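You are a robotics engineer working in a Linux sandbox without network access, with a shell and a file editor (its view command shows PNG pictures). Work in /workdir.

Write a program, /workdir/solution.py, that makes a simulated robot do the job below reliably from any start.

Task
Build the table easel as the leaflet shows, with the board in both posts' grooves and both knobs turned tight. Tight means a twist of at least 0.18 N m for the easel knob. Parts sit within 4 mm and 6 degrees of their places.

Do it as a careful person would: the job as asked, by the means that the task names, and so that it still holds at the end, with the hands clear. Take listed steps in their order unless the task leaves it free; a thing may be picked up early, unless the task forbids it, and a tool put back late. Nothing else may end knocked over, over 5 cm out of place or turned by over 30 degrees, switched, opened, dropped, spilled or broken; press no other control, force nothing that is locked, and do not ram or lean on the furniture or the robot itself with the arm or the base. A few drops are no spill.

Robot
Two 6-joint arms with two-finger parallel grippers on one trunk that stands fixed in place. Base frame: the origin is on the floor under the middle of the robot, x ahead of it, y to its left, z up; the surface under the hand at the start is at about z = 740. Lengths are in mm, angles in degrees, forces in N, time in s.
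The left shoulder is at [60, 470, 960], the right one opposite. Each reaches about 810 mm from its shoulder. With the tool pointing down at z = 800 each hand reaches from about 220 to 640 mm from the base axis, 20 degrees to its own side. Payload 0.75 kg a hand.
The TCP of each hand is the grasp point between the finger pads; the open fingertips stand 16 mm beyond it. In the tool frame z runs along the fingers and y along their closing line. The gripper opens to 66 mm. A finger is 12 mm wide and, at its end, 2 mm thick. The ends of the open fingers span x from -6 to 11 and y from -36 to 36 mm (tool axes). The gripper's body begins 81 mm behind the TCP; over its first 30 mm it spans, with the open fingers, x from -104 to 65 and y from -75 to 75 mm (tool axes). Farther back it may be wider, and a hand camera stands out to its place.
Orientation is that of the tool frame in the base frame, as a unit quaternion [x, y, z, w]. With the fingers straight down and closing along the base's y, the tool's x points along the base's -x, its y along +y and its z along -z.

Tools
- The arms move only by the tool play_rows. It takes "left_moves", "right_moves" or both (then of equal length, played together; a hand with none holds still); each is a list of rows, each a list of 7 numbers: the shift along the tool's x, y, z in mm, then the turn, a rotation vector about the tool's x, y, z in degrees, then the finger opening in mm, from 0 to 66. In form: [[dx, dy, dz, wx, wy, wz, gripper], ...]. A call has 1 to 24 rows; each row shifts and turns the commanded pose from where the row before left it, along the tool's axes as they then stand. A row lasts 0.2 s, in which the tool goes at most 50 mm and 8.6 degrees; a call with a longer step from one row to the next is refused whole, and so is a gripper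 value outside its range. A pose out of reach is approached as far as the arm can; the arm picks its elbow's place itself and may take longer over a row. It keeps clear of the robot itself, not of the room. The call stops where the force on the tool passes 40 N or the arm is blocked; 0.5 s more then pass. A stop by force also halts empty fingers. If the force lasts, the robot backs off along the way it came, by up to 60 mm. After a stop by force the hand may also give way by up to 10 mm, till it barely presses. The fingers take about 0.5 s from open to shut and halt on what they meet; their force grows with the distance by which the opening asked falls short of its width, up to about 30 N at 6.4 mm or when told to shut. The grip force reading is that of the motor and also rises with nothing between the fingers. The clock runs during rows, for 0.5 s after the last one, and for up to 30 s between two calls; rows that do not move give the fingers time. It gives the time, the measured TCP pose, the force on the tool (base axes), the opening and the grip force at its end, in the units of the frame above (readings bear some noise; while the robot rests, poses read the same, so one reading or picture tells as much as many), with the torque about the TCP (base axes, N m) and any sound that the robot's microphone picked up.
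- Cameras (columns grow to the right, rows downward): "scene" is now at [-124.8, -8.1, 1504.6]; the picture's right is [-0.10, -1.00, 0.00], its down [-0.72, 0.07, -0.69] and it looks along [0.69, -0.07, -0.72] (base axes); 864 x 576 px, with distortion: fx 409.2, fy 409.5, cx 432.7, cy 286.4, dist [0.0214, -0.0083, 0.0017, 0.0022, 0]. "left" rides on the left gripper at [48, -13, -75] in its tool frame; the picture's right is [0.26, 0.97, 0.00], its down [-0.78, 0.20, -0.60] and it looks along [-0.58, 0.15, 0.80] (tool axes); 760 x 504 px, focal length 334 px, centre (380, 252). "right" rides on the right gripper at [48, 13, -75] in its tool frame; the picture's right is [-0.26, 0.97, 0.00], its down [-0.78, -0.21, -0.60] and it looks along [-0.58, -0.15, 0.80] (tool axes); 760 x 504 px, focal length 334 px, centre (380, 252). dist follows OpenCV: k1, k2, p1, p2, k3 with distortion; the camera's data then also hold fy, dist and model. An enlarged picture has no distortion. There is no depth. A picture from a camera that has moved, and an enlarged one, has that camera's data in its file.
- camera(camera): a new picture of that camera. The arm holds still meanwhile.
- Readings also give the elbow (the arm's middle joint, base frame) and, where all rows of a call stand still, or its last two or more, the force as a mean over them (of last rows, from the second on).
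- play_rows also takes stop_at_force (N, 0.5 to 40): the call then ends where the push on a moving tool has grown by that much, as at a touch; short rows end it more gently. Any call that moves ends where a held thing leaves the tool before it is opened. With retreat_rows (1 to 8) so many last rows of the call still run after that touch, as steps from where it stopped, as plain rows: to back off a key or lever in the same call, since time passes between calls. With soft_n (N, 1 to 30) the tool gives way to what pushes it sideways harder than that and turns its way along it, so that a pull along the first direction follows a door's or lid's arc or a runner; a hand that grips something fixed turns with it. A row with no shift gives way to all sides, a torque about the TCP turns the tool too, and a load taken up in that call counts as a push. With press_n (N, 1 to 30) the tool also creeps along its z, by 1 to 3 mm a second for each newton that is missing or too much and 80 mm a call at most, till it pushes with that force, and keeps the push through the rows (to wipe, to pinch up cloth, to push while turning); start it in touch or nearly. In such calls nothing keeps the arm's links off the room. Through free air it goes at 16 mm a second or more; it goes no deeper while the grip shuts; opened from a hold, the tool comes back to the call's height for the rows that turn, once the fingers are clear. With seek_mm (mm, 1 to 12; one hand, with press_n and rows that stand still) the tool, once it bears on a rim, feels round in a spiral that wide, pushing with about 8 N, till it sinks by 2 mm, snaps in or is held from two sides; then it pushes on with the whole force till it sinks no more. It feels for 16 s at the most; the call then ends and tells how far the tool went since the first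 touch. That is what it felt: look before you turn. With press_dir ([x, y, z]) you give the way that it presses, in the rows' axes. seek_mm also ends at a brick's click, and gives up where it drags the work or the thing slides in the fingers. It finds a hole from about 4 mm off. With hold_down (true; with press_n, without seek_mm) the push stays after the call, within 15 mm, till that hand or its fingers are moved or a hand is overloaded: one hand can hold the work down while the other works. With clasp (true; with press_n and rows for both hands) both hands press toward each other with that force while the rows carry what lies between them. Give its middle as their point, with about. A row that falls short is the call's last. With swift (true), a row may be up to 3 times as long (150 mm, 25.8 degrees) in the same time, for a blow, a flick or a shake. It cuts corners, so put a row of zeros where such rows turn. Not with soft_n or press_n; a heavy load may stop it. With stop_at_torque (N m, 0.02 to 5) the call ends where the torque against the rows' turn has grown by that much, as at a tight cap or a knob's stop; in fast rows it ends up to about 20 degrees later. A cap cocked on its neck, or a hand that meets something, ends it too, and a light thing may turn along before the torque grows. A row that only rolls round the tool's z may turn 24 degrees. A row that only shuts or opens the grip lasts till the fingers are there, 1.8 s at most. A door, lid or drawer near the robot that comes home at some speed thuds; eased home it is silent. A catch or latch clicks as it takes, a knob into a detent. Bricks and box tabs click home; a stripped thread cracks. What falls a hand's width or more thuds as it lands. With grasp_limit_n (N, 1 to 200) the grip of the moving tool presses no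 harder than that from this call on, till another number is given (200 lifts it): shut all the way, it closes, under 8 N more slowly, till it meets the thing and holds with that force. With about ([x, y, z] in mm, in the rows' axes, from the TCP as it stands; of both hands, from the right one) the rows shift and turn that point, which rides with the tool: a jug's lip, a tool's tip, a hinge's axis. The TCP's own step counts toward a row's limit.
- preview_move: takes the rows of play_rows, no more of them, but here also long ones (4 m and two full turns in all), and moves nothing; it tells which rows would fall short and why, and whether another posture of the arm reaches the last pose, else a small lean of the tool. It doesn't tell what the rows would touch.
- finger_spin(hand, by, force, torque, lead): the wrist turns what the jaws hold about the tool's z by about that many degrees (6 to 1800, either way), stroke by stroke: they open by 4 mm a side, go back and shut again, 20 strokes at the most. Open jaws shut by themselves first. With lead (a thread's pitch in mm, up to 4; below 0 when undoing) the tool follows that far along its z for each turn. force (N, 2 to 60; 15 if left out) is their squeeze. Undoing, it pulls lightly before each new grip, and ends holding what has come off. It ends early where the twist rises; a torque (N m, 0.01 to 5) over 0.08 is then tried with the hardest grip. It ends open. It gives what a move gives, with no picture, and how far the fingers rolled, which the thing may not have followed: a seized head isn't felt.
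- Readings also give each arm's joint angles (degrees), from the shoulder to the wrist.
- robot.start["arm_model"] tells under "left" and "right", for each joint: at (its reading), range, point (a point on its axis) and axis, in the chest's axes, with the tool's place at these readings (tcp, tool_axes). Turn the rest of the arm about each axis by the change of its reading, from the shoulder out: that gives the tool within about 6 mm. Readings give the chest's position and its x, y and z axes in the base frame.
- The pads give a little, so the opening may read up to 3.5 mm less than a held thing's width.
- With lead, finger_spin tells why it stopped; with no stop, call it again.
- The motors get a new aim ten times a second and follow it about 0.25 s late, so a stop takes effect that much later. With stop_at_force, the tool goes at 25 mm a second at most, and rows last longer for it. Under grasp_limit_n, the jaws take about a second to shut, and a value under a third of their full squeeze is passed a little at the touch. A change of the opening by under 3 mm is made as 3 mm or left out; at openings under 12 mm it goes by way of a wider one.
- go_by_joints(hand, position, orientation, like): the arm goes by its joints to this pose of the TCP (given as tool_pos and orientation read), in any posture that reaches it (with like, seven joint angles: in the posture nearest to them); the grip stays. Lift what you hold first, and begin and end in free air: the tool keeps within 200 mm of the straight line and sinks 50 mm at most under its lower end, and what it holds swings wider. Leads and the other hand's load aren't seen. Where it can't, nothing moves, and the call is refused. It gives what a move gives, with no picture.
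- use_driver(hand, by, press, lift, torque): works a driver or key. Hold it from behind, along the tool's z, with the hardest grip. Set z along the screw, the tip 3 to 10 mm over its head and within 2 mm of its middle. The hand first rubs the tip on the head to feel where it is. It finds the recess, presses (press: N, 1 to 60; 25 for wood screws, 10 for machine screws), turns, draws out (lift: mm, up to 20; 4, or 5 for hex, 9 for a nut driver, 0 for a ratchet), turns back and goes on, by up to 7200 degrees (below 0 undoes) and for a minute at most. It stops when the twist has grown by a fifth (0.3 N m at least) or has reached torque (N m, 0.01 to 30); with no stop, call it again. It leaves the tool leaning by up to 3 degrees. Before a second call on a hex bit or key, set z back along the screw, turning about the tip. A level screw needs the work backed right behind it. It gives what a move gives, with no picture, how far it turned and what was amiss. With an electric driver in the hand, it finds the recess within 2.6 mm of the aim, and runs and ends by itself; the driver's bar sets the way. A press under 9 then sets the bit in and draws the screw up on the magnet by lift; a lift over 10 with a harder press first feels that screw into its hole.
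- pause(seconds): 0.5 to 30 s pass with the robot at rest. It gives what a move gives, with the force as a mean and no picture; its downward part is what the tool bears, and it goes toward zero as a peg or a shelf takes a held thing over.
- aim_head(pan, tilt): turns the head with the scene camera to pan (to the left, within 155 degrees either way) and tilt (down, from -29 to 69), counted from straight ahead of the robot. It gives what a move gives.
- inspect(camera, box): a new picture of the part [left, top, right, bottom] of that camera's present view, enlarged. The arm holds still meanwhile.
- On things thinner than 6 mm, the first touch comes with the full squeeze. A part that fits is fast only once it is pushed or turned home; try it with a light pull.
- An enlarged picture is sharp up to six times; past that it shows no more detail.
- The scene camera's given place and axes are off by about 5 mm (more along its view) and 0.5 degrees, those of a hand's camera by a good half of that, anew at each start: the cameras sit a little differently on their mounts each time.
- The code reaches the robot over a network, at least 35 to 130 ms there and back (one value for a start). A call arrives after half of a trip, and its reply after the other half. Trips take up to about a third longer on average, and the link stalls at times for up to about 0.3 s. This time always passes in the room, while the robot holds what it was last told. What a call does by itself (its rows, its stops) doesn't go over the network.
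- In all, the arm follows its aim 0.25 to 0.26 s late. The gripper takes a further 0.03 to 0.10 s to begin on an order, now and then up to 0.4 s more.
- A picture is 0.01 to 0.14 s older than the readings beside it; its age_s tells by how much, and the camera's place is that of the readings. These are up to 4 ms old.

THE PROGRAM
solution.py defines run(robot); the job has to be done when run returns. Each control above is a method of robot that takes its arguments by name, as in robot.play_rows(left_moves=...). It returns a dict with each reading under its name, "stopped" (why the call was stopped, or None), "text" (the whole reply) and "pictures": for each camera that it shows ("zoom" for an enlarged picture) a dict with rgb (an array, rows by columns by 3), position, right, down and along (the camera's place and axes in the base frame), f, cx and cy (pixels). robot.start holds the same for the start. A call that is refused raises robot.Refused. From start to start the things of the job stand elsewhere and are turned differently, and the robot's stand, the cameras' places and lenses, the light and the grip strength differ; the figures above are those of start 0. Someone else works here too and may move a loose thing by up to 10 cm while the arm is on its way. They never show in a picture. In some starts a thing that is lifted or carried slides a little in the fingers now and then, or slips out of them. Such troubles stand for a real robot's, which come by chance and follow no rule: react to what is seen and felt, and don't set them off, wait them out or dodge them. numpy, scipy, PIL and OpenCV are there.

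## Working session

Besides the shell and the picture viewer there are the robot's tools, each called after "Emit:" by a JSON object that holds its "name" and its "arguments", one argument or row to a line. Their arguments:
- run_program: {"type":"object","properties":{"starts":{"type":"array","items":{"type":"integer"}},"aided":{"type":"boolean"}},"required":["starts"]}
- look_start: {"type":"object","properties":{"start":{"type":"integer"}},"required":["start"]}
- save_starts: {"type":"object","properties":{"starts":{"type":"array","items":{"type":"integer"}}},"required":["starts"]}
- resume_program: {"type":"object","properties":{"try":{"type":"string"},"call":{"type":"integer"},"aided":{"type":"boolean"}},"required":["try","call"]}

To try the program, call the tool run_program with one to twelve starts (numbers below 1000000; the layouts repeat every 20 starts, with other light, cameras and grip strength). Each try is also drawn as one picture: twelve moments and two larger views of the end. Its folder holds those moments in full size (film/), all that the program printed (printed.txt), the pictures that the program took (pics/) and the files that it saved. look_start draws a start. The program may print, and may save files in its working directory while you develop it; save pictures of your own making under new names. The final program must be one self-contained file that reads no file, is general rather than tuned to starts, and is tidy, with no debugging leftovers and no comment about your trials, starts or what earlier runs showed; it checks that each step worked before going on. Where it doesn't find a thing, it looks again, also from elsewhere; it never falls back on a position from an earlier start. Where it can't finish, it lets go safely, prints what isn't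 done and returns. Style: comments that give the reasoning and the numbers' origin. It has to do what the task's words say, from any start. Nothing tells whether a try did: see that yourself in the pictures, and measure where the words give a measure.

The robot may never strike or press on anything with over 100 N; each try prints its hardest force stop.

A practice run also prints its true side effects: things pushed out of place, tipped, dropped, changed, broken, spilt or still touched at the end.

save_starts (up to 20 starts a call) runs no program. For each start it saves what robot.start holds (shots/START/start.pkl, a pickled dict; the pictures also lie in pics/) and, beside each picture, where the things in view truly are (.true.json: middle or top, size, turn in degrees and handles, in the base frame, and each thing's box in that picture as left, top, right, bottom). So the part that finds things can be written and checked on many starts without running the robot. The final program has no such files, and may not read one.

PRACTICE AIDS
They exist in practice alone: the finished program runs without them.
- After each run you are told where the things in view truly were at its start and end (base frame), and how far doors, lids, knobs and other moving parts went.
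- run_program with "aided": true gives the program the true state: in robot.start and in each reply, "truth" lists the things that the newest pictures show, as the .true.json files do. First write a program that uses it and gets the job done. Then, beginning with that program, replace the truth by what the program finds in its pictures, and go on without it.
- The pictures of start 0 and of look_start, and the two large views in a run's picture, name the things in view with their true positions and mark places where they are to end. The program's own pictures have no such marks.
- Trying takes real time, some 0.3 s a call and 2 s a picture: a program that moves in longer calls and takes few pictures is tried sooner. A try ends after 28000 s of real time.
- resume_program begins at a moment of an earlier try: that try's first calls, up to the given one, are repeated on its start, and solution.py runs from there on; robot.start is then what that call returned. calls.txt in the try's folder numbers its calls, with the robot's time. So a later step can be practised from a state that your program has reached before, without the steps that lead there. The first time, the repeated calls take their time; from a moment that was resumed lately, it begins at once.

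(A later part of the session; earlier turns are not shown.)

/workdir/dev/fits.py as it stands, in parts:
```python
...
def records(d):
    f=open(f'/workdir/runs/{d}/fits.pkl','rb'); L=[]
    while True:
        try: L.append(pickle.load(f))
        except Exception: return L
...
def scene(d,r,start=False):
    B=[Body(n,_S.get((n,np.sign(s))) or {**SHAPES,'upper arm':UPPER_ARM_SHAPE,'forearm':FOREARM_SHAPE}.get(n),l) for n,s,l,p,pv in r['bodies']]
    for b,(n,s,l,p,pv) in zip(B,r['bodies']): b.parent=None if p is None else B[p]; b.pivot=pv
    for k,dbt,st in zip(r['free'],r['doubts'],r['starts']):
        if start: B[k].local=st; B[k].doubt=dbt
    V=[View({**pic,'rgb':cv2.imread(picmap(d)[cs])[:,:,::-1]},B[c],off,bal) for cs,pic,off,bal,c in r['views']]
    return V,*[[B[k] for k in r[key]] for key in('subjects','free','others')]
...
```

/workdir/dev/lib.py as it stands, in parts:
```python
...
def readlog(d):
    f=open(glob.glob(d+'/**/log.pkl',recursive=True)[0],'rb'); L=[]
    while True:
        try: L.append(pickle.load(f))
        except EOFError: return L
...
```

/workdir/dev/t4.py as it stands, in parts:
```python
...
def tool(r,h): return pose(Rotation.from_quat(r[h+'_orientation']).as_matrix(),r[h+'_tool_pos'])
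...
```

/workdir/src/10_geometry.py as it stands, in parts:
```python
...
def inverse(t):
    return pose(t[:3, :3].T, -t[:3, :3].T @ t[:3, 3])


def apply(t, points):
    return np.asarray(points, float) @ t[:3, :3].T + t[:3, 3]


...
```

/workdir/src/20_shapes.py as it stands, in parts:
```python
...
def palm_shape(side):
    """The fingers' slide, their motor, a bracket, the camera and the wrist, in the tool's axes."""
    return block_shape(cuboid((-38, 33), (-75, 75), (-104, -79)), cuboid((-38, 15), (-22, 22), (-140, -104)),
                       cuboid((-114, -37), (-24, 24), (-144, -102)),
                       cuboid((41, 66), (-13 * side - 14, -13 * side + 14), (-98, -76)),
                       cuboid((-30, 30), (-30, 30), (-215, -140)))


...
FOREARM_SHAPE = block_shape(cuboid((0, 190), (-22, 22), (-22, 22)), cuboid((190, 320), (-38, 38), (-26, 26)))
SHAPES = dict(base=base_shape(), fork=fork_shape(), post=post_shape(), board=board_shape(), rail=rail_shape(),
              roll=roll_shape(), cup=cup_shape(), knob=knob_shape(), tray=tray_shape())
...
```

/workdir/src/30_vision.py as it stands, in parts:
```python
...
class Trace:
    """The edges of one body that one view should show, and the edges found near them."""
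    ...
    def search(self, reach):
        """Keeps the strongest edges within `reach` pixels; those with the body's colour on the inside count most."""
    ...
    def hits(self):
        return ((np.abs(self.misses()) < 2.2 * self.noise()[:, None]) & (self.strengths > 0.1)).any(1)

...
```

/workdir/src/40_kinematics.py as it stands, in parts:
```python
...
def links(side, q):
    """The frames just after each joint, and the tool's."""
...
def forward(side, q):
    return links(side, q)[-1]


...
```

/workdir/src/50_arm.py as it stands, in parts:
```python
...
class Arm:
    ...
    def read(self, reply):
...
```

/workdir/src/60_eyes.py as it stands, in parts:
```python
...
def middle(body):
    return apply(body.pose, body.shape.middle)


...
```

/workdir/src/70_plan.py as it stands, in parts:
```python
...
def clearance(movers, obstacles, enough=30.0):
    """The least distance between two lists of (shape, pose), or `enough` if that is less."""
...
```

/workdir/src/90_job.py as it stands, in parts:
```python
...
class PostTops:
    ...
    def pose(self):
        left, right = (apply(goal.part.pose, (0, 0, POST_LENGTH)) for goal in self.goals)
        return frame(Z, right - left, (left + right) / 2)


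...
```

```bash
cd /workdir && for s in 0 2 9 27; do echo start $s; grep "PLAN\|TEST" runs/017_start$s/notes.txt | cut -c1-150 | sed 's/  */ /g; s/TEST //' | awk '{ if ($2=="PLAN") print; else {sub(/base.*/,""); print} }' | python3 -c "
import sys,re
for l in sys.stdin:
    g=re.findall(r'\[([^\]]*)\]',l)
    if 'PLAN' in l or len(g)<6: print(l.strip()); continue
    print(g[0],l.split()[1],'|',g[2].strip(),'|',g[4].strip(),'|',g[5].strip())
"; done
```

```text
start 0
[67] PLAN left post -> left post 4.7 right [ 0. 0. 160.] [ 18. 36. 87. 3. 55. -156.] [ 46. 34. 108. -46. -65. -147.]
97 press | -0.7 -0.1 21.6 | -0.6 -0.2 15.4 | -0.4 0.4 0.
112 shake2 | 0.4 -0.7 25.5 | 2.8 0.9 22.7 | 0.2 -0.1 0.2
123 shake3 | 2.4 -0.2 23.3 | 4.6 2.9 22.7 | 0.4 -0.1 0.1
[126] tilt the right arm doesn't reach along its way
134 press | 0.4 0.1 22.1 | -0.6 -0.2 13.2 | -0.5 0.4 0.6
149 shake2 | 0.1 1.2 24.1 | -0.3 0. 14.1 | -0.6 -0.1 0.5
159 shake3 | -1.7 -0.4 23.7 | -0.4 0.1 13.3 | 0.1 0.5 0.2
[162] tilt the right arm doesn't reach along its way
175 press | -0.3 1. 23.7 | -0.7 -0.3 16.7 | -0.7 0. 0.4
189 shake2 | -1.3 -0.7 22.5 | -0.7 -0.1 12.3 | 0.1 0.1 0.5
200 shake3 | -1.4 -0.6 23. | -0.5 -0. 12.6 | 0.2 0.3 0.6
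[207] tilt the right arm doesn't reach along its way
[231] PLAN right post -> socket 7.7 right [ 0. 0. 100.] [12. 33. 94. 5. 62. 16.] [ 19. 26. 134. -71. -76. 24.]
265 press | 0.2 -1. 23.5 | -1.1 0. 22.1 | -0.2 0.3 0.2
278 shake2 | -0.2 -0.6 22.7 | -0.8 -0.1 15.4 | -0.6 0.6 0.2
288 shake3 | 0.4 0.4 23.3 | -0.8 -0.1 18.2 | -1.8 0.3 0.7
299 tilt | 0.7 1.2 3.1 | -0.7 0.2 11.4 | 1.1 -0.8 0.4
312 press | 1. 1.3 22.4 | 1. 1.1 22.6 | -0.6 0.1 0.1
322 shake2 | 1.9 0.1 25.1 | 5.1 2.3 23. | 0.3 -0.8 -0.1
333 shake3 | -2.5 -1.2 22.9 | 0.9 3.2 22.8 | 1.5 0. 0.2
344 tilt | 1. 0.7 2.5 | -0.1 -0.1 10.5 | 1.1 -0.8 -0.1
352 press | -0.7 -0.4 21.3 | -0.4 -0.3 15.9 | -0.3 -0.4 -0.1
367 shake2 | 0.6 -1.2 23.9 | 7.2 -0.9 22.8 | -0.2 -1. -0.6
378 shake3 | 0.6 0.2 22. | -0.3 -0.2 15.7 | -0.2 0.9 0.2
389 tilt | 0.2 -0.7 0. | -0.1 -0.3 11.2 | 0.5 -0.8 0.
[446] PLAN right post -> right post 0.9 right [ 0. 0. 115.] [ 47. 14. 99. 3. 64. 144.] [ 47. 15. 99. 3. 63. -36.]
477 press | 1. 1.9 24.1 | 1.6 2.5 24.1 | 0. 0.2 -0.1
490 shake2 | 1. -0.1 23.5 | -0.4 -0.6 22.2 | -1.6 1.3 0.5
501 shake3 | 0.5 0.4 23.2 | 0.6 -0.3 21.3 | -1.1 0.5 -0.7
512 tilt | 0.4 -0.2 1.6 | 0.4 -1.3 11.7 | 1.1 -0.8 -7.2
525 press | 0.1 -1.4 22.4 | -2.7 -2.9 33.4 | -5. 1.7 2.
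536 shake2 | -0.8 -0.8 22.1 | 0. -0.3 21.1 | -0.6 1.2 0.7
546 shake3 | 1.1 0.7 24.3 | 2. -1.6 23.1 | -0.7 0.9 0.
558 tilt | 2.1 -1.1 2.1 | 0. -0.1 11.8 | 1. -0.4 -0.1
571 press | -0.1 -0.5 22.2 | 0.2 0. 20.4 | -0.6 1. -0.
582 shake2 | -0.7 -0.8 23.2 | -1.3 -1. 22.3 | -0.6 1.4 0.7
593 shake3 | 1.6 2.7 24.3 | -2.3 2.3 23. | -0.3 1.4 1.1
605 tilt | 1.8 0.8 5.3 | 0. -0. 11.8 | 1.5 -0.5 0.2
start 2
[67] PLAN left post -> left post 3.8 right [ 0. 0. 130.] [ 23. 46. 69. 6. 76. -155.] [ 47. 38. 96. -58. -49. -139.]
99 press | -0.3 0.5 21.9 | -0.1 0. 21.4 | -0.7 0.1 -0.3
112 shake2 | -0.2 -1.3 23. | -0.3 -0.2 15.4 | -0.2 -0.2 0.2
122 shake3 | -1.2 -0.9 22.1 | -0.2 6.3 22.3 | 2. -0. 0.4
134 tilt | -1.4 0.6 3.5 | -0.4 -0.2 9.6 | 0.3 -0.6 -0.5
147 press | -0.6 -0.2 20.3 | -0.5 -0.4 13.6 | -0.4 0.1 0.
162 shake2 | -0.1 -0.1 24.4 | 4.1 1.6 23.4 | 0.4 -0.4 -0.3
173 shake3 | 0.4 -1. 22.2 | 6.4 1.1 22.2 | -0.3 -1.2 0.4
183 tilt | -0.2 1.1 2.9 | -0.2 -0.3 20.6 | -1. 0.3 -1.4
194 press | -2.8 -0.4 23.7 | -0.5 -0.5 19.5 | -0.4 -0.2 0.1
209 shake2 | -0.8 -0.2 21.8 | 5.2 1. 21.8 | -0.3 -1.4 1.
219 shake3 | -1.7 1.3 23.7 | -1.3 6.4 22.8 | 1. 0.7 -1.9
229 tilt | -0.2 1. 2.1 | -0.4 -0.3 11.9 | -0.1 -0.3 -0.5
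[277] PLAN right post -> socket 6.8 right [ 0. 0. 100.] [20. 31. 96. 2. 55. 23.] [ 23. 36. 125. -66. -81. 20.]
311 press | -0.9 -0.6 22.4 | -0.4 -0.2 17.5 | -0.6 0.3 0.2
326 shake2 | 0.7 -0.6 22.9 | -0. -0.1 12.9 | 1.2 0.6 0.5
336 shake3 | 0.2 0.1 23.4 | 3.4 2.2 22.9 | 1.4 -0.9 0.8
348 tilt | 1.4 -1. 3.2 | -0.1 -0.1 11.9 | 0.9 -0.3 0.5
356 press | 2.1 1.6 22.9 | 0.3 -0.4 20.5 | -1.3 -0.2 1.
371 shake2 | -0.2 0.6 21.9 | -0.2 -0.2 15.7 | -0.3 0.1 0.8
382 shake3 | 0.3 -1.1 24. | 2.1 1.3 22.8 | 0.7 -1.6 0.6
394 tilt | 1. -0.3 1.2 | -0.6 0.2 12.5 | 1.7 -0.4 0.1
407 press | -0.6 -0. 22.3 | -0.4 -0.2 17. | 0.3 -0. 0.2
417 shake2 | -0.6 -0.8 23.9 | -0.7 0.1 17.4 | 1.3 0.3 0.7
427 shake3 | 0.6 0.8 24.7 | 2.1 2.5 23.4 | 1.1 -0.4 0.7
438 tilt | 0.9 -0.2 2.2 | 0.4 -0.2 9. | 1.2 -0.7 0.2
[457] PLAN right post -> right post 0.9 right [ 0. 0. 115.] [ 48. 22. 89. 2. 71. 140.] [ 48. 23. 88. 1. 71. -39.]
488 press | -1.6 0.7 23.2 | -0.4 -0.6 22.2 | -1.2 0.4 -4.2
503 shake2 | -1.2 -1.4 22.5 | 0.2 -0.1 20.8 | 0.2 0.1 0.8
514 shake3 | 0.5 0.1 23.6 | 1.1 -0.1 19.4 | -0.5 0.7 1.1
524 tilt | 1.1 -0.6 3.4 | 0.6 -0.2 10.4 | 0.7 -0.2 -0.3
532 press | -0. -0.9 21.5 | 0.2 -1. 17.7 | -0.7 0.9 -4.4
547 shake2 | -1.1 -1.5 21.4 | 1.2 -4.4 22.3 | -1.3 0.6 3.
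558 shake3 | -1.5 -0.3 23.4 | 0.4 -0.5 21.3 | -0.9 0.5 1.1
570 tilt | 2. 2. 5.4 | -3.1 -0.2 22.9 | -1. 1.7 -5.7
582 press | -0.8 -1.6 24.1 | -0.6 0.6 22.5 | -0.5 1. -3.
597 shake2 | 0.5 2.5 23.1 | -1.2 10.1 23.5 | 3. 1.4 -4.
607 shake3 | -0.5 1.4 23. | 0.6 -4.4 23.5 | -2.8 0.2 0.4
619 tilt | 1.8 1.1 5.2 | -1.5 1.7 23.8 | 1.2 2.4 -4.1
start 9
[73] PLAN left post -> left post 6.8 right [ 0. 0. 130.] [ 23. 56. 50. -0. 85. -157.] [ 50. 47. 80. -71. -46. -129.]
103 press | -0.3 -0.4 20. | 0.1 -0.2 10.5 | -0.1 -0.2 -0.1
116 shake2 | -0.6 -1.7 21.7 | 0.2 0.6 12.4 | 0.9 0.2 0.
126 shake3 | 0.8 -0.9 21. | 0.3 0.7 10.6 | 1.3 -0.2 0.4
138 tilt | -1.2 0.6 2.9 | 0. 0.7 10.1 | 1.4 -0.4 -0.2
151 press | 1.4 -1.1 23. | 0.2 0.1 15.5 | 0.4 -0.5 0.
166 shake2 | -0.9 1.1 23.5 | 3.6 2. 22.4 | 0.2 -0.7 -0.1
176 shake3 | 0.1 0.5 23.5 | 3.2 2.3 22.3 | 0.1 -0.4 -0.2
187 tilt | -0.2 0.8 3.4 | 0.2 0.8 8.9 | 1.2 -0.2 -0.2
200 press | -0.5 -1.1 21.6 | 0.4 0.1 14.5 | 0.4 -0.6 -0.
212 shake2 | -1.6 0.7 23. | 3.5 1.9 22.3 | -0.1 -0.6 0.3
223 shake3 | -0. -1. 22.3 | 0.5 -0. 18.8 | -0.7 -0.4 -0.1
234 tilt | 0.8 0.5 3.2 | 0.1 0.5 10.7 | 0.8 -0.4 -0.2
[265] PLAN right post -> socket 8.2 right [ 0. 0. 100.] [31. 48. 64. -5. 69. 32.] [ 28. 40. 112. -72. -77. 28.]
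298 press | 0.6 0.3 23.3 | 2.9 1.4 21.1 | -0.2 -0.2 0.5
309 shake2 | -0.6 -0.8 21.8 | 2.3 4.4 20.9 | 0.5 0.2 0.5
319 shake3 | -0.9 0.6 23.4 | 1.5 2.8 21.4 | -1.4 -0.4 0.3
330 tilt | -0.1 1.3 1.3 | 0.5 -0.1 13.4 | 0.2 -0.3 1.
343 press | 2.6 3.1 24.5 | 3.4 3.5 21.2 | -0.2 0.1 0.7
356 shake2 | 0.5 -0. 22. | 0.7 -0.2 15.7 | -1.6 -0. -0.2
367 shake3 | 0.7 0.3 26. | -0.3 2.8 21.1 | -0.6 -0. 0.3
378 tilt | -0.8 0.3 0.4 | 0.1 -0.1 12.4 | 0.8 -0.2 -0.3
391 press | -0.1 -0.1 21.6 | 0.6 0.4 20.2 | -0.3 0.3 0.
403 shake2 | -0.1 -0.9 22.8 | 0.3 -0.3 14.8 | -1. -0. -0.3
413 shake3 | -0.6 -0.3 21. | 3.1 6.7 21.2 | 1.4 -0.8 -0.4
425 tilt | 0.1 1.2 3.1 | 0.8 -0.1 9.2 | 0.1 -0. -0.2
start 27
[88] PLAN left post -> left post 4.2 right [ 0. 0. 130.] [ 26. 38. 83. 3. 67. -155.] [ 54. 34. 106. -52. -50. -150.]
116 press | -0.9 -0.2 20.4 | -0.8 -0.1 20. | -0.8 0.4 -0.7
131 shake2 | 0.9 -0.8 22.9 | 4.6 1.8 22. | 0.2 -0.6 0.9
140 shake3 | 0.8 0.4 21.3 | -0.9 0.1 10.8 | 0.1 -0.2 -0.
[143] tilt the right arm doesn't reach along its way
154 press | -0.8 -0.6 22.7 | -1. -0.1 14.7 | -0. 0.3 0.1
164 shake2 | 0.3 -0.1 22.5 | 4.9 3.6 22.3 | 0.8 -0.3 -0.1
173 shake3 | 0.3 0.2 23.1 | 4.5 1.2 22.3 | -0.3 -1.2 -0.
[176] tilt the right arm doesn't reach along its way
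187 press | 2.2 1.2 23.3 | 3.1 2.1 22.4 | 0.4 -0.1 -0.4
199 shake2 | -1.7 -0.7 22.1 | -1. 0.1 15.2 | 0.4 0.1 -0.1
210 shake3 | -0.6 -0.8 22.3 | 4.3 1.3 22.5 | 0.2 -0.8 0.4
[213] tilt the right arm doesn't reach along its way
[271] PLAN right post -> socket 6.6 right [ 0. 0. 145.] [ 21. 30. 97. -2. 52. -158.] [ 29. 24. 137. 117. 81. 15.]
296 press | -1.3 -0.5 22.6 | -1. -0.2 21.1 | -0.6 0.6 -0.3
307 shake2 | 1.1 -0.2 23.4 | 3.2 2.3 23. | 0.5 0.3 0.1
317 shake3 | 1.5 -0.5 23.8 | -0.6 -0.2 20.6 | -0.2 1.4 0.
328 tilt | -0.1 -0.4 2.3 | 0.3 1.1 22. | 1.2 0.1 -0.2
337 press | 0.3 1.4 22.3 | -0.8 -0.1 18.1 | -0.7 0.8 0.7
349 shake2 | 1.3 0.4 23.4 | 4. 0.8 22.9 | 0.1 -0.4 0.3
359 shake3 | -0.8 -1.5 23.2 | 0.8 -5. 23.2 | -1.2 0.5 0.
371 tilt | 0.7 -1.1 2.2 | -0.9 -0. 18.3 | 0.2 -0.9 0.5
380 press | -0.2 0.5 22.6 | -0.6 0.3 21.6 | -0.2 0.2 0.6
395 shake2 | -0.2 -0.7 23. | 3.1 0.1 23.2 | 0.2 -0.6 0.4
405 shake3 | -0.5 0.2 23.2 | 2.2 3. 23.2 | 1. -0.3 0.6
416 tilt | 0.3 -1.2 1.8 | -0.1 2.6 22.9 | 1.8 -0.7 -0.1
[447] PLAN right post -> right post 0.9 right [ 0. 0. 115.] [ 55. 17. 96. -2. 67. -35.] [ 55. 17. 98. -2. 65. 145.]
476 press | 0.3 2.1 23.7 | 2.6 4.8 22.9 | -0.2 0.1 -0.1
490 shake2 | -1.1 -1.4 23.2 | -0.6 0.1 21.5 | -0.8 0.3 0.3
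501 shake3 | 0.7 0.8 23. | -0.1 -0. 21.1 | -1.4 0.9 0.3
513 tilt | 2.8 0.9 3.4 | -0.3 -0. 11.7 | 0.9 -0.6 0.
523 press | 0.3 2.6 23.4 | -0. 2.8 23.2 | -0.6 0.3 0.1
537 shake2 | -0.3 0.3 23.4 | -0. 0.1 21.5 | -0.8 0.6 0.2
547 shake3 | 1. 1. 22.5 | -0.2 0. 20.6 | -0.9 1. 0.1
558 tilt | 0.8 1. 2.6 | -0.3 0.1 10.9 | 1.5 -1. 0.1
571 press | -0.7 -0.8 22.8 | -1.9 -2. 22.7 | -0.8 0.8 -0.2
586 shake2 | -0.9 -0.2 23.2 | -0.4 -0.7 21.5 | -1. 0.5 0.2
597 shake3 | 0. 2.1 22.9 | -0.1 0. 20.3 | -0.6 0.8 -0.3
608 tilt | 0.7 1.1 1.2 | -0.4 0.2 9.8 | 1.7 -0.6 0.
```

```bash
cd /workdir && grep -v "cand\|nudge" runs/017_start2/notes.txt | cut -c1-170 | awk -F'[][]' '$2>=457 && $2<=505'; python3 dev/fits.py 017_start2 478 488
```

```text
[457]       fit   |
[457] CHECKPOINT
[457] PLAN right post -> right post 0.9 right [  0.   0. 115.] [ 48.  22.  89.   2.  71. 140.] [ 48.  23.  88.   1.  71. -39.]
[462]       fit  post 0.62 | [-0.46 -0.31 -0.43  0.3   0.17 -0.13]
[465]       fit  post 0.55 | [ 0.01 -0.01  0.2  -0.01  0.01 -0.  ]
[468] at grasp [-0.16  0.33  1.4   0.17 -0.05  0.02]
[469] closed 21.2 22
[472]       fit   | [-0.04  0.06 -0.03  0.    0.01  0.05]
[472] lifted 21.2 [-0.29 -0.45  0.46  0.06  0.01 -0.01]
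[475]       fit   | [-0.09 -0.21 -0.06 -0.2  -0.33 -0.04]
[475]    seen [ 2.34  2.35 36.12] [-0.24 -0.43  0.13]
[478]       fit   | [ 0.12  0.17  0.08 -0.02 -0.06 -0.01]
[478]    seen [-1.05  1.08 28.3 ] [-0.18  0.14  0.15]
[488]       fit  cup 0.63 | [ 0.02  0.05 -0.23 -0.06 -0.06  0.03]
[488]    seen [-0.41 -0.59 22.19] [-1.21  0.39 -4.24]
[488] TEST press [0.4 0.5] [-1.6  0.7 23.2] [-0.3  1.3 22.2] [-0.4 -0.6 22.2] [-1.2  0.4 -4.2] base [355. -19.]
[491]       fit  fork 0.31 fork 0.31 | [-0.18  0.08  0.29 -0.07 -0.02  0.01]
[491]    seen [-0.73 -0.29 26.15] [0.   0.03 2.34]
[503]       fit   | [-0.05 -0.17  0.06 -0.05 -0.03 -0.01]
[503]    seen [ 0.22 -0.14 20.8 ] [0.21 0.07 0.76]
[503] TEST shake2 [ 0.2 -0.5] [-1.2 -1.4 22.5] [-0.7 -1.4 19.5] [ 0.2 -0.1 20.8] [0.2 0.1 0.8] base [355. -19.]
478 base 0.97 post 0.97 post 0.69 fork 1.00 fork 0.90 cup 0.65 cup 0.94 finger 0.90 finger 0.83
488 base 0.99 post 0.66 post 0.77 fork 0.95 fork 0.86 cup 0.63 cup 0.97 finger 0.90 finger 0.80
```

View /workdir/dev/a.png

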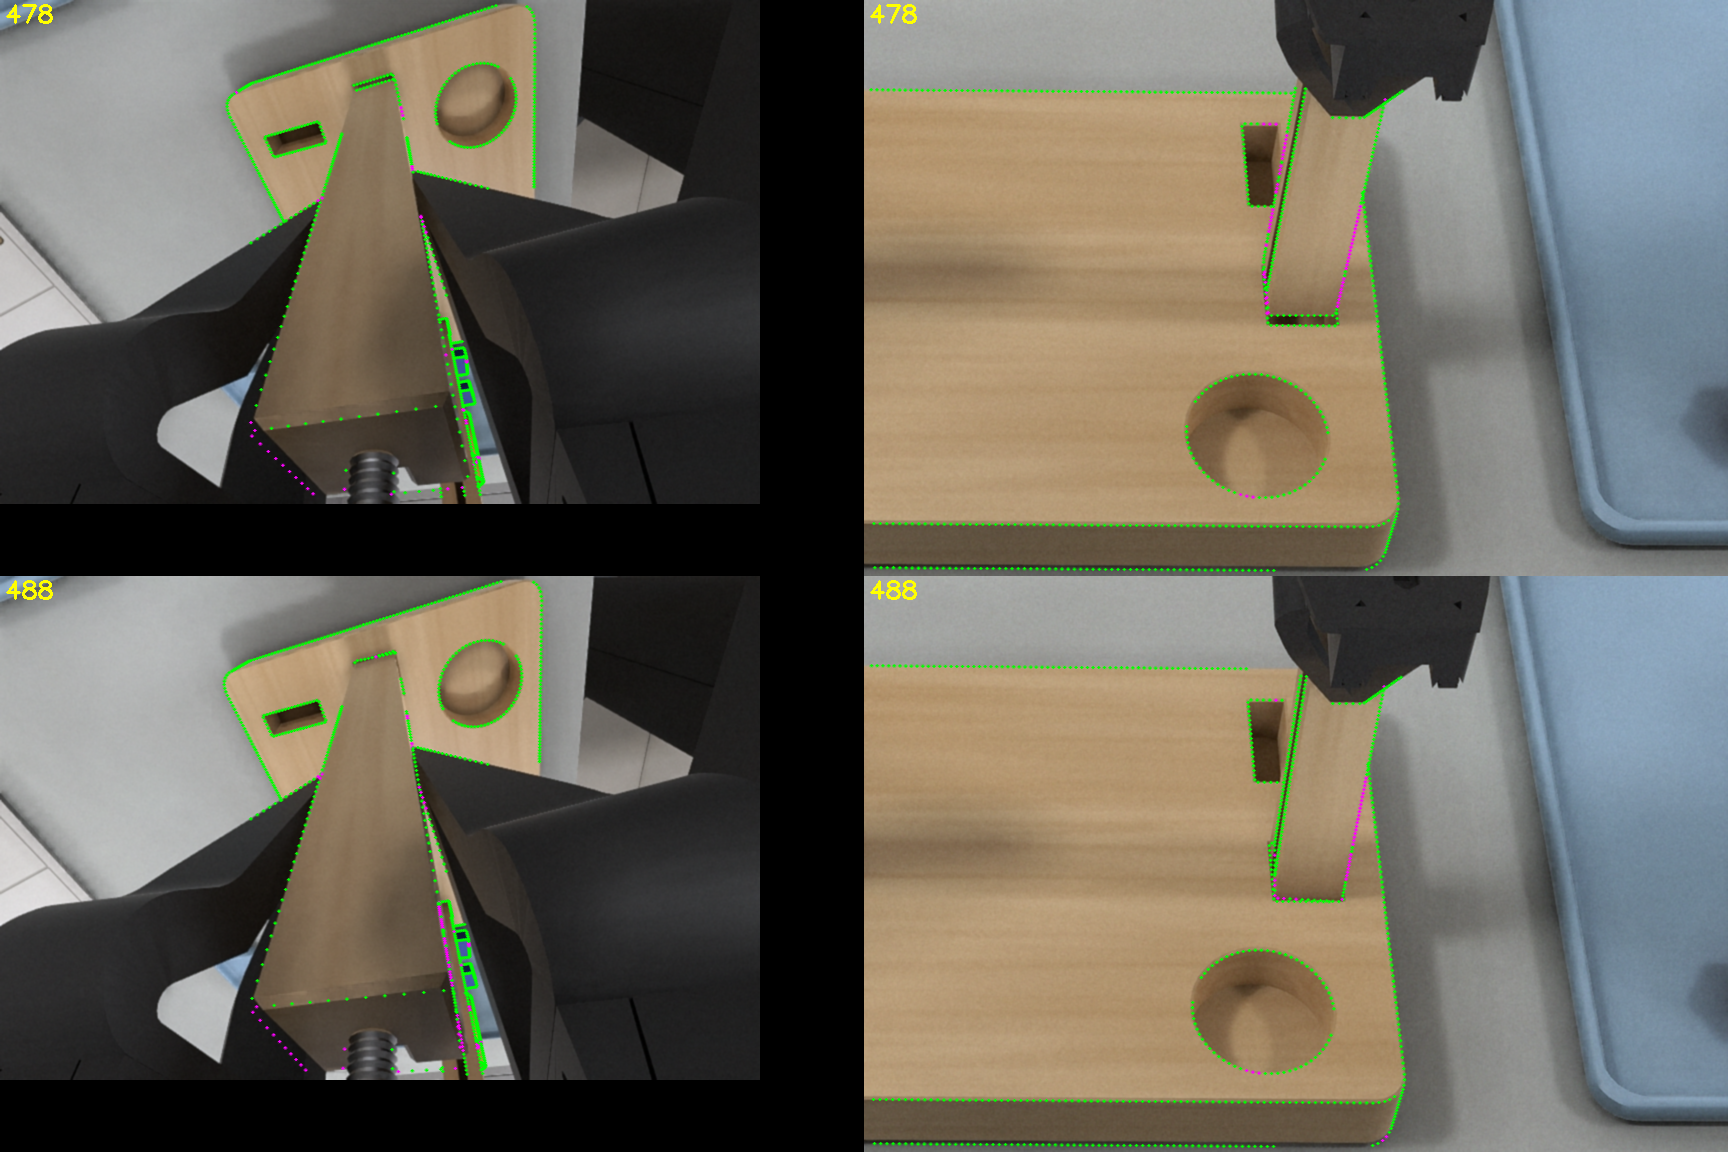

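```bash
cd /workdir && grep -n "knob" runs/017_start27/notes.txt | grep -v cand | cut -c1-150 | head -20; grep -v "cand\|nudge" runs/017_start27/notes.txt | cut -c1-170 | awk -F'[][]' '$2>=268 && $2<=290'; python3 dev/fits.py 017_start27 275 279 284
```

```text
345:[444]       fit  finger 0.49 finger 0.48 knob 0.55 | [-0.19 -0.27  0.52 -0.12  0.04 -0.  ]
347:[446]       fit  board 0.63 knob 0.16 |
348:[447]    refind knob 0.99 [ -4.03 -17.83   2.31  -1.44  -1.69  -0.09]
[269]       fit  cup 0.64 | [-0.09 -0.1   0.45 -0.04  0.01  0.04]
[269] END post [-0.18 -0.01  1.06] [ 0.57  0.75 -0.26]
[271]       fit   |
[271] CHECKPOINT
[271] PLAN right post -> socket 6.6 right [  0.   0. 145.] [  21.   30.   97.   -2.   52. -158.] [ 29.  24. 137. 117.  81.  15.]
[275]       fit   | [ 0.44  0.69  0.44  0.27 -0.14  0.17]
[278]       fit   | [ 0.06 -0.02  0.01 -0.04  0.01  0.  ]
[280] at grasp [ 0.45  0.83  1.43 -0.09  0.04 -0.26]
[281] closed 21.2 22
[284]       fit   | [-0.46 -0.01 -0.13  0.04 -0.01  0.04]
[284] lifted 21.2 [ 0.75 -0.15  1.6   0.8  -0.14 -0.7 ]
[288]       fit  cup 0.59 cup 0.60 finger 0.38 | [ 0.05 -0.45  0.15  0.46 -0.06  0.14]
[288]    seen [ -3.02 -15.63  36.61] [-6.05  0.71  1.04]
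275 roll 0.88 rail 0.96 post 0.66 knob 0.95 finger 0.82 finger 1.00 base 0.97 knob 1.00
278 roll 0.94 rail 0.92 post 0.69 knob 0.96 finger 0.84 finger 1.00 base 0.98 knob 1.00
284 base 0.88 roll 0.84 rail 0.99 post 0.92 knob 0.96 finger 0.94 finger 0.93
```

```bash
cd /workdir && cat > dev/t19.py <<'E'
exec(open('/workdir/dev/fits.py').read().split("if __name__")[0])
d='017_start27'; L=readlog('/workdir/runs/'+d)
r=[r for r in records(d) if r['n']==284][-1]; V,sub,free,others=scene(d,r)
post=[b for b in sub if b.name=='post' and b.parent and b.parent.name=='tool'][0]; tool=post.parent
q=lambda k:np.array(L[k][2]['right_joint angles'])[[0,1,3,4,5,6]]
off=tool.pose@inverse(forward(-1,q(284)))
for k in (284,285,286,287): print(k,L[k][0],q(k),L[k][2]['time_s'])
for k in (285,286):
  if L[k][0]=='go_by_joints':
    for s in np.linspace(0,1,21):
        t=off@forward(-1,q(k-1)+(q(k)-q(k-1))*s); p=t@post.local
        print(k,round(s,2),apply(p,[0,0,0]),apply(p,[0,0,202]),{b.name:round(c,1) for b in others if b.name in SHAPES and b is not post and (c:=clearance([(post.shape,p)],[(b.shape,b.pose)]))<30})
print([middle(b) for b in sub if b.name=='knob'])
E
python3 dev/t19.py | head -36
```

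```text
Traceback (most recent call last):
  File "/workdir/dev/t19.py", line 6, in <module>
    off=tool.pose@inverse(forward(-1,q(284)))
                                     ~^^^^^
  File "/workdir/dev/t19.py", line 5, in <lambda>
    q=lambda k:np.array(L[k][2]['right_joint angles'])[[0,1,3,4,5,6]]
                        ~~~~~~~^^^^^^^^^^^^^^^^^^^^^^
KeyError: 'right_joint angles'
```

```bash
cd /workdir && sed -i "s/^q=lambda k:.*/q=lambda k:np.array([x for x in L[:k+1] if 'right_joint angles' in x[2]][-1][2]['right_joint angles'])[[0,1,3,4,5,6]]/; s/,L\[k\]\[2\]\['time_s'\]//" dev/t19.py && python3 dev/t19.py | head -36
```

```text
284 inspect [  21.3   31.4   97.    -2.1   51.1 -157. ]
285 go_by_joints [  21.4   17.2   97.1   -2.1   65.3 -157. ]
286 go_by_joints [ 29.2  23.9 137.8 117.1  80.6  16.2]
287 camera [ 29.2  23.9 137.8 117.1  80.6  16.2]
285 0.0 [ 333.15 -308.34  787.09] [ 535.03 -315.36  788.35] {'tray': np.float64(28.7)}
285 0.05 [ 332.7  -308.65  792.55] [ 534.57 -315.72  793.81] {}
285 0.1 [ 332.17 -308.98  797.99] [ 534.05 -316.11  799.26] {}
285 0.15 [ 331.59 -309.33  803.43] [ 533.46 -316.51  804.7 ] {}
285 0.2 [ 330.94 -309.7   808.86] [ 532.81 -316.94  810.13] {}
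285 0.25 [ 330.23 -310.09  814.28] [ 532.09 -317.38  815.55] {}
285 0.3 [ 329.45 -310.5   819.69] [ 531.31 -317.85  820.97] {}
285 0.35 [ 328.61 -310.93  825.09] [ 530.47 -318.34  826.37] {}
285 0.4 [ 327.71 -311.39  830.47] [ 529.56 -318.85  831.75] {}
285 0.45 [ 326.74 -311.86  835.85] [ 528.6  -319.38  837.13] {}
285 0.5 [ 325.71 -312.35  841.21] [ 527.56 -319.93  842.49] {}
285 0.55 [ 324.62 -312.86  846.55] [ 526.47 -320.5   847.84] {}
285 0.6 [ 323.46 -313.39  851.88] [ 525.31 -321.1   853.17] {}
285 0.65 [ 322.24 -313.94  857.2 ] [ 524.09 -321.71  858.48] {}
285 0.7 [ 320.96 -314.51  862.5 ] [ 522.81 -322.34  863.78] {}
285 0.75 [ 319.62 -315.1   867.78] [ 521.46 -322.99  869.06] {}
285 0.8 [ 318.22 -315.72  873.04] [ 520.06 -323.67  874.32] {}
285 0.85 [ 316.75 -316.35  878.28] [ 518.59 -324.36  879.56] {}
285 0.9 [ 315.22 -316.99  883.51] [ 517.06 -325.08  884.78] {}
285 0.95 [ 313.64 -317.66  888.71] [ 515.47 -325.81  889.98] {}
285 1.0 [ 311.99 -318.35  893.89] [ 513.82 -326.56  895.16] {}
286 0.0 [ 311.99 -318.35  893.89] [ 513.82 -326.56  895.16] {}
286 0.05 [ 294.   -275.83  896.55] [ 490.08 -320.89  878.39] {}
286 0.1 [ 282.58 -235.25  903.69] [ 464.   -314.47  863.5 ] {}
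286 0.15 [ 277.95 -197.77  913.62] [ 435.95 -306.97  851.06] {}
286 0.2 [ 279.89 -164.34  924.56] [ 406.49 -298.12  841.62] {}
286 0.25 [ 287.72 -135.7   934.79] [ 376.32 -287.77  835.65] {}
286 0.3 [ 300.36 -112.32  942.81] [ 346.27 -275.85  833.47] {}
286 0.35 [316.43 -94.41 947.39] [ 317.27 -262.42  835.25] {}
286 0.4 [334.31 -81.92 947.67] [ 290.27 -247.67  840.95] {}
286 0.45 [352.32 -74.55 943.26] [ 266.21 -231.87  850.33] {}
286 0.5 [368.82 -71.78 934.18] [ 245.93 -215.4   862.93] {}
```

```bash
cd /workdir && cat >> dev/t19.py <<'E'
print('----')
knob=min([b for b in sub if b.name=='knob'],key=lambda b:-middle(b)[1]); print(middle(knob))
palm=palm_shape(-1); last=None
for k in range(272,447):
    if 'right_joint angles' in L[k][2]:
        m=[]
        for s in (np.linspace(0,1,21) if L[k][0]=='go_by_joints' else [1]):
            Q=q(k-1)+(q(k)-q(k-1))*s; t=off@forward(-1,Q); f=links(-1,Q)
            m.append(clearance([(palm,t),(FOREARM_SHAPE,f[3])],[(knob.shape,knob.pose)],60))
        if min(m)<60: print(k,L[k][0],round(min(m)),end='; ')
for r in records(d):
    if 284<=r['n']<=446:
        V,sub2,free,others=scene(d,r); kb=min([b for b in sub2 if b.name=='knob'],key=lambda b:-middle(b)[1]); out=[]
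        for v in V:
            t=Trace(v,kb,others)
            if len(t)>10: t.search(4); out.append(round(t.hits().mean(),2))
        if out: print(r['n'],out,end=' ')
E
python3 dev/t19.py | sed -n '/----/,$p' | sed 's/np.float64//g'
```

```text
----
[ 279.1  -286.52  753.88]
286 go_by_joints 43; 289 play_rows 24; 292 play_rows 20; 293 play_rows 19; 294 play_rows 19; 297 play_rows 26; 300 play_rows 22; 301 play_rows 21; 302 play_rows 19; 303 play_rows 19; 304 play_rows 18; 305 play_rows 18; 308 play_rows 26; 311 play_rows 22; 312 play_rows 21; 313 play_rows 21; 314 play_rows 21; 315 play_rows 19; 318 play_rows 27; 321 play_rows 8; 324 play_rows 6; 325 play_rows 5; 326 play_rows 16; 329 play_rows 27; 332 play_rows 22; 333 play_rows 22; 334 play_rows 20; 335 play_rows 16; 338 play_rows 27; 341 play_rows 21; 342 play_rows 21; 343 play_rows 21; 344 play_rows 20; 345 play_rows 19; 346 play_rows 20; 347 play_rows 19; 350 play_rows 27; 353 play_rows 22; 354 play_rows 21; 355 play_rows 21; 356 play_rows 21; 357 play_rows 20; 360 play_rows 25; 363 play_rows 6; 366 play_rows 7; 367 play_rows 7; 368 play_rows 5; 369 play_rows 11; 372 play_rows 21; 375 play_rows 17; 376 play_rows 18; 377 play_rows 16; 378 play_rows 15; 381 play_rows 23; 384 play_rows 18; 385 play_rows 18; 386 play_rows 18; 387 play_rows 18; 388 play_rows 18; 389 play_rows 17; 390 play_rows 17; 391 play_rows 17; 392 play_rows 16; 393 play_rows 16; 396 play_rows 24; 399 play_rows 19; 400 play_rows 17; 401 play_rows 17; 402 play_rows 17; 403 play_rows 16; 406 play_rows 26; 409 play_rows 5; 412 play_rows 5; 413 play_rows 2; 414 play_rows 14; 417 play_rows 28; 420 play_rows 22; 423 play_rows 20; 424 play_rows 20; 425 play_rows 25; 426 play_rows 20; 427 play_rows 14; 430 play_rows 7; 431 play_rows 6; 434 play_rows 8;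 437 play_rows 12; 440 play_rows 12; 441 play_rows 12; 442 play_rows -16; 445 go_by_joints -16; 284 [(0.87)] 288 [(0.93)] 291 [(0.98)] 296 [(1.0)] 299 [(0.98)] 307 [(0.98)] 310 [(1.0)] 317 [(1.0)] 320 [(0.98)] 328 [(0.98)] 331 [(0.98)] 337 [(0.98)] 340 [(0.98)] 349 [(1.0)] 352 [(0.98)] 359 [(0.95)] 362 [(0.95)] 371 [(1.0)] 374 [(0.96)] 380 [(1.0)] 383 [(0.98)] 395 [(0.98)] 398 [(0.96)] 405 [(1.0)] 408 [(0.96)] 416 [(1.0)] 419 [(0.98)] 422 [(0.98)] 429 [(0.98)] 433 [(0.94)] 436 [(0.97)] 439 [(0.97)] 444 [(0.45)] 446 [(0.16)] 
```

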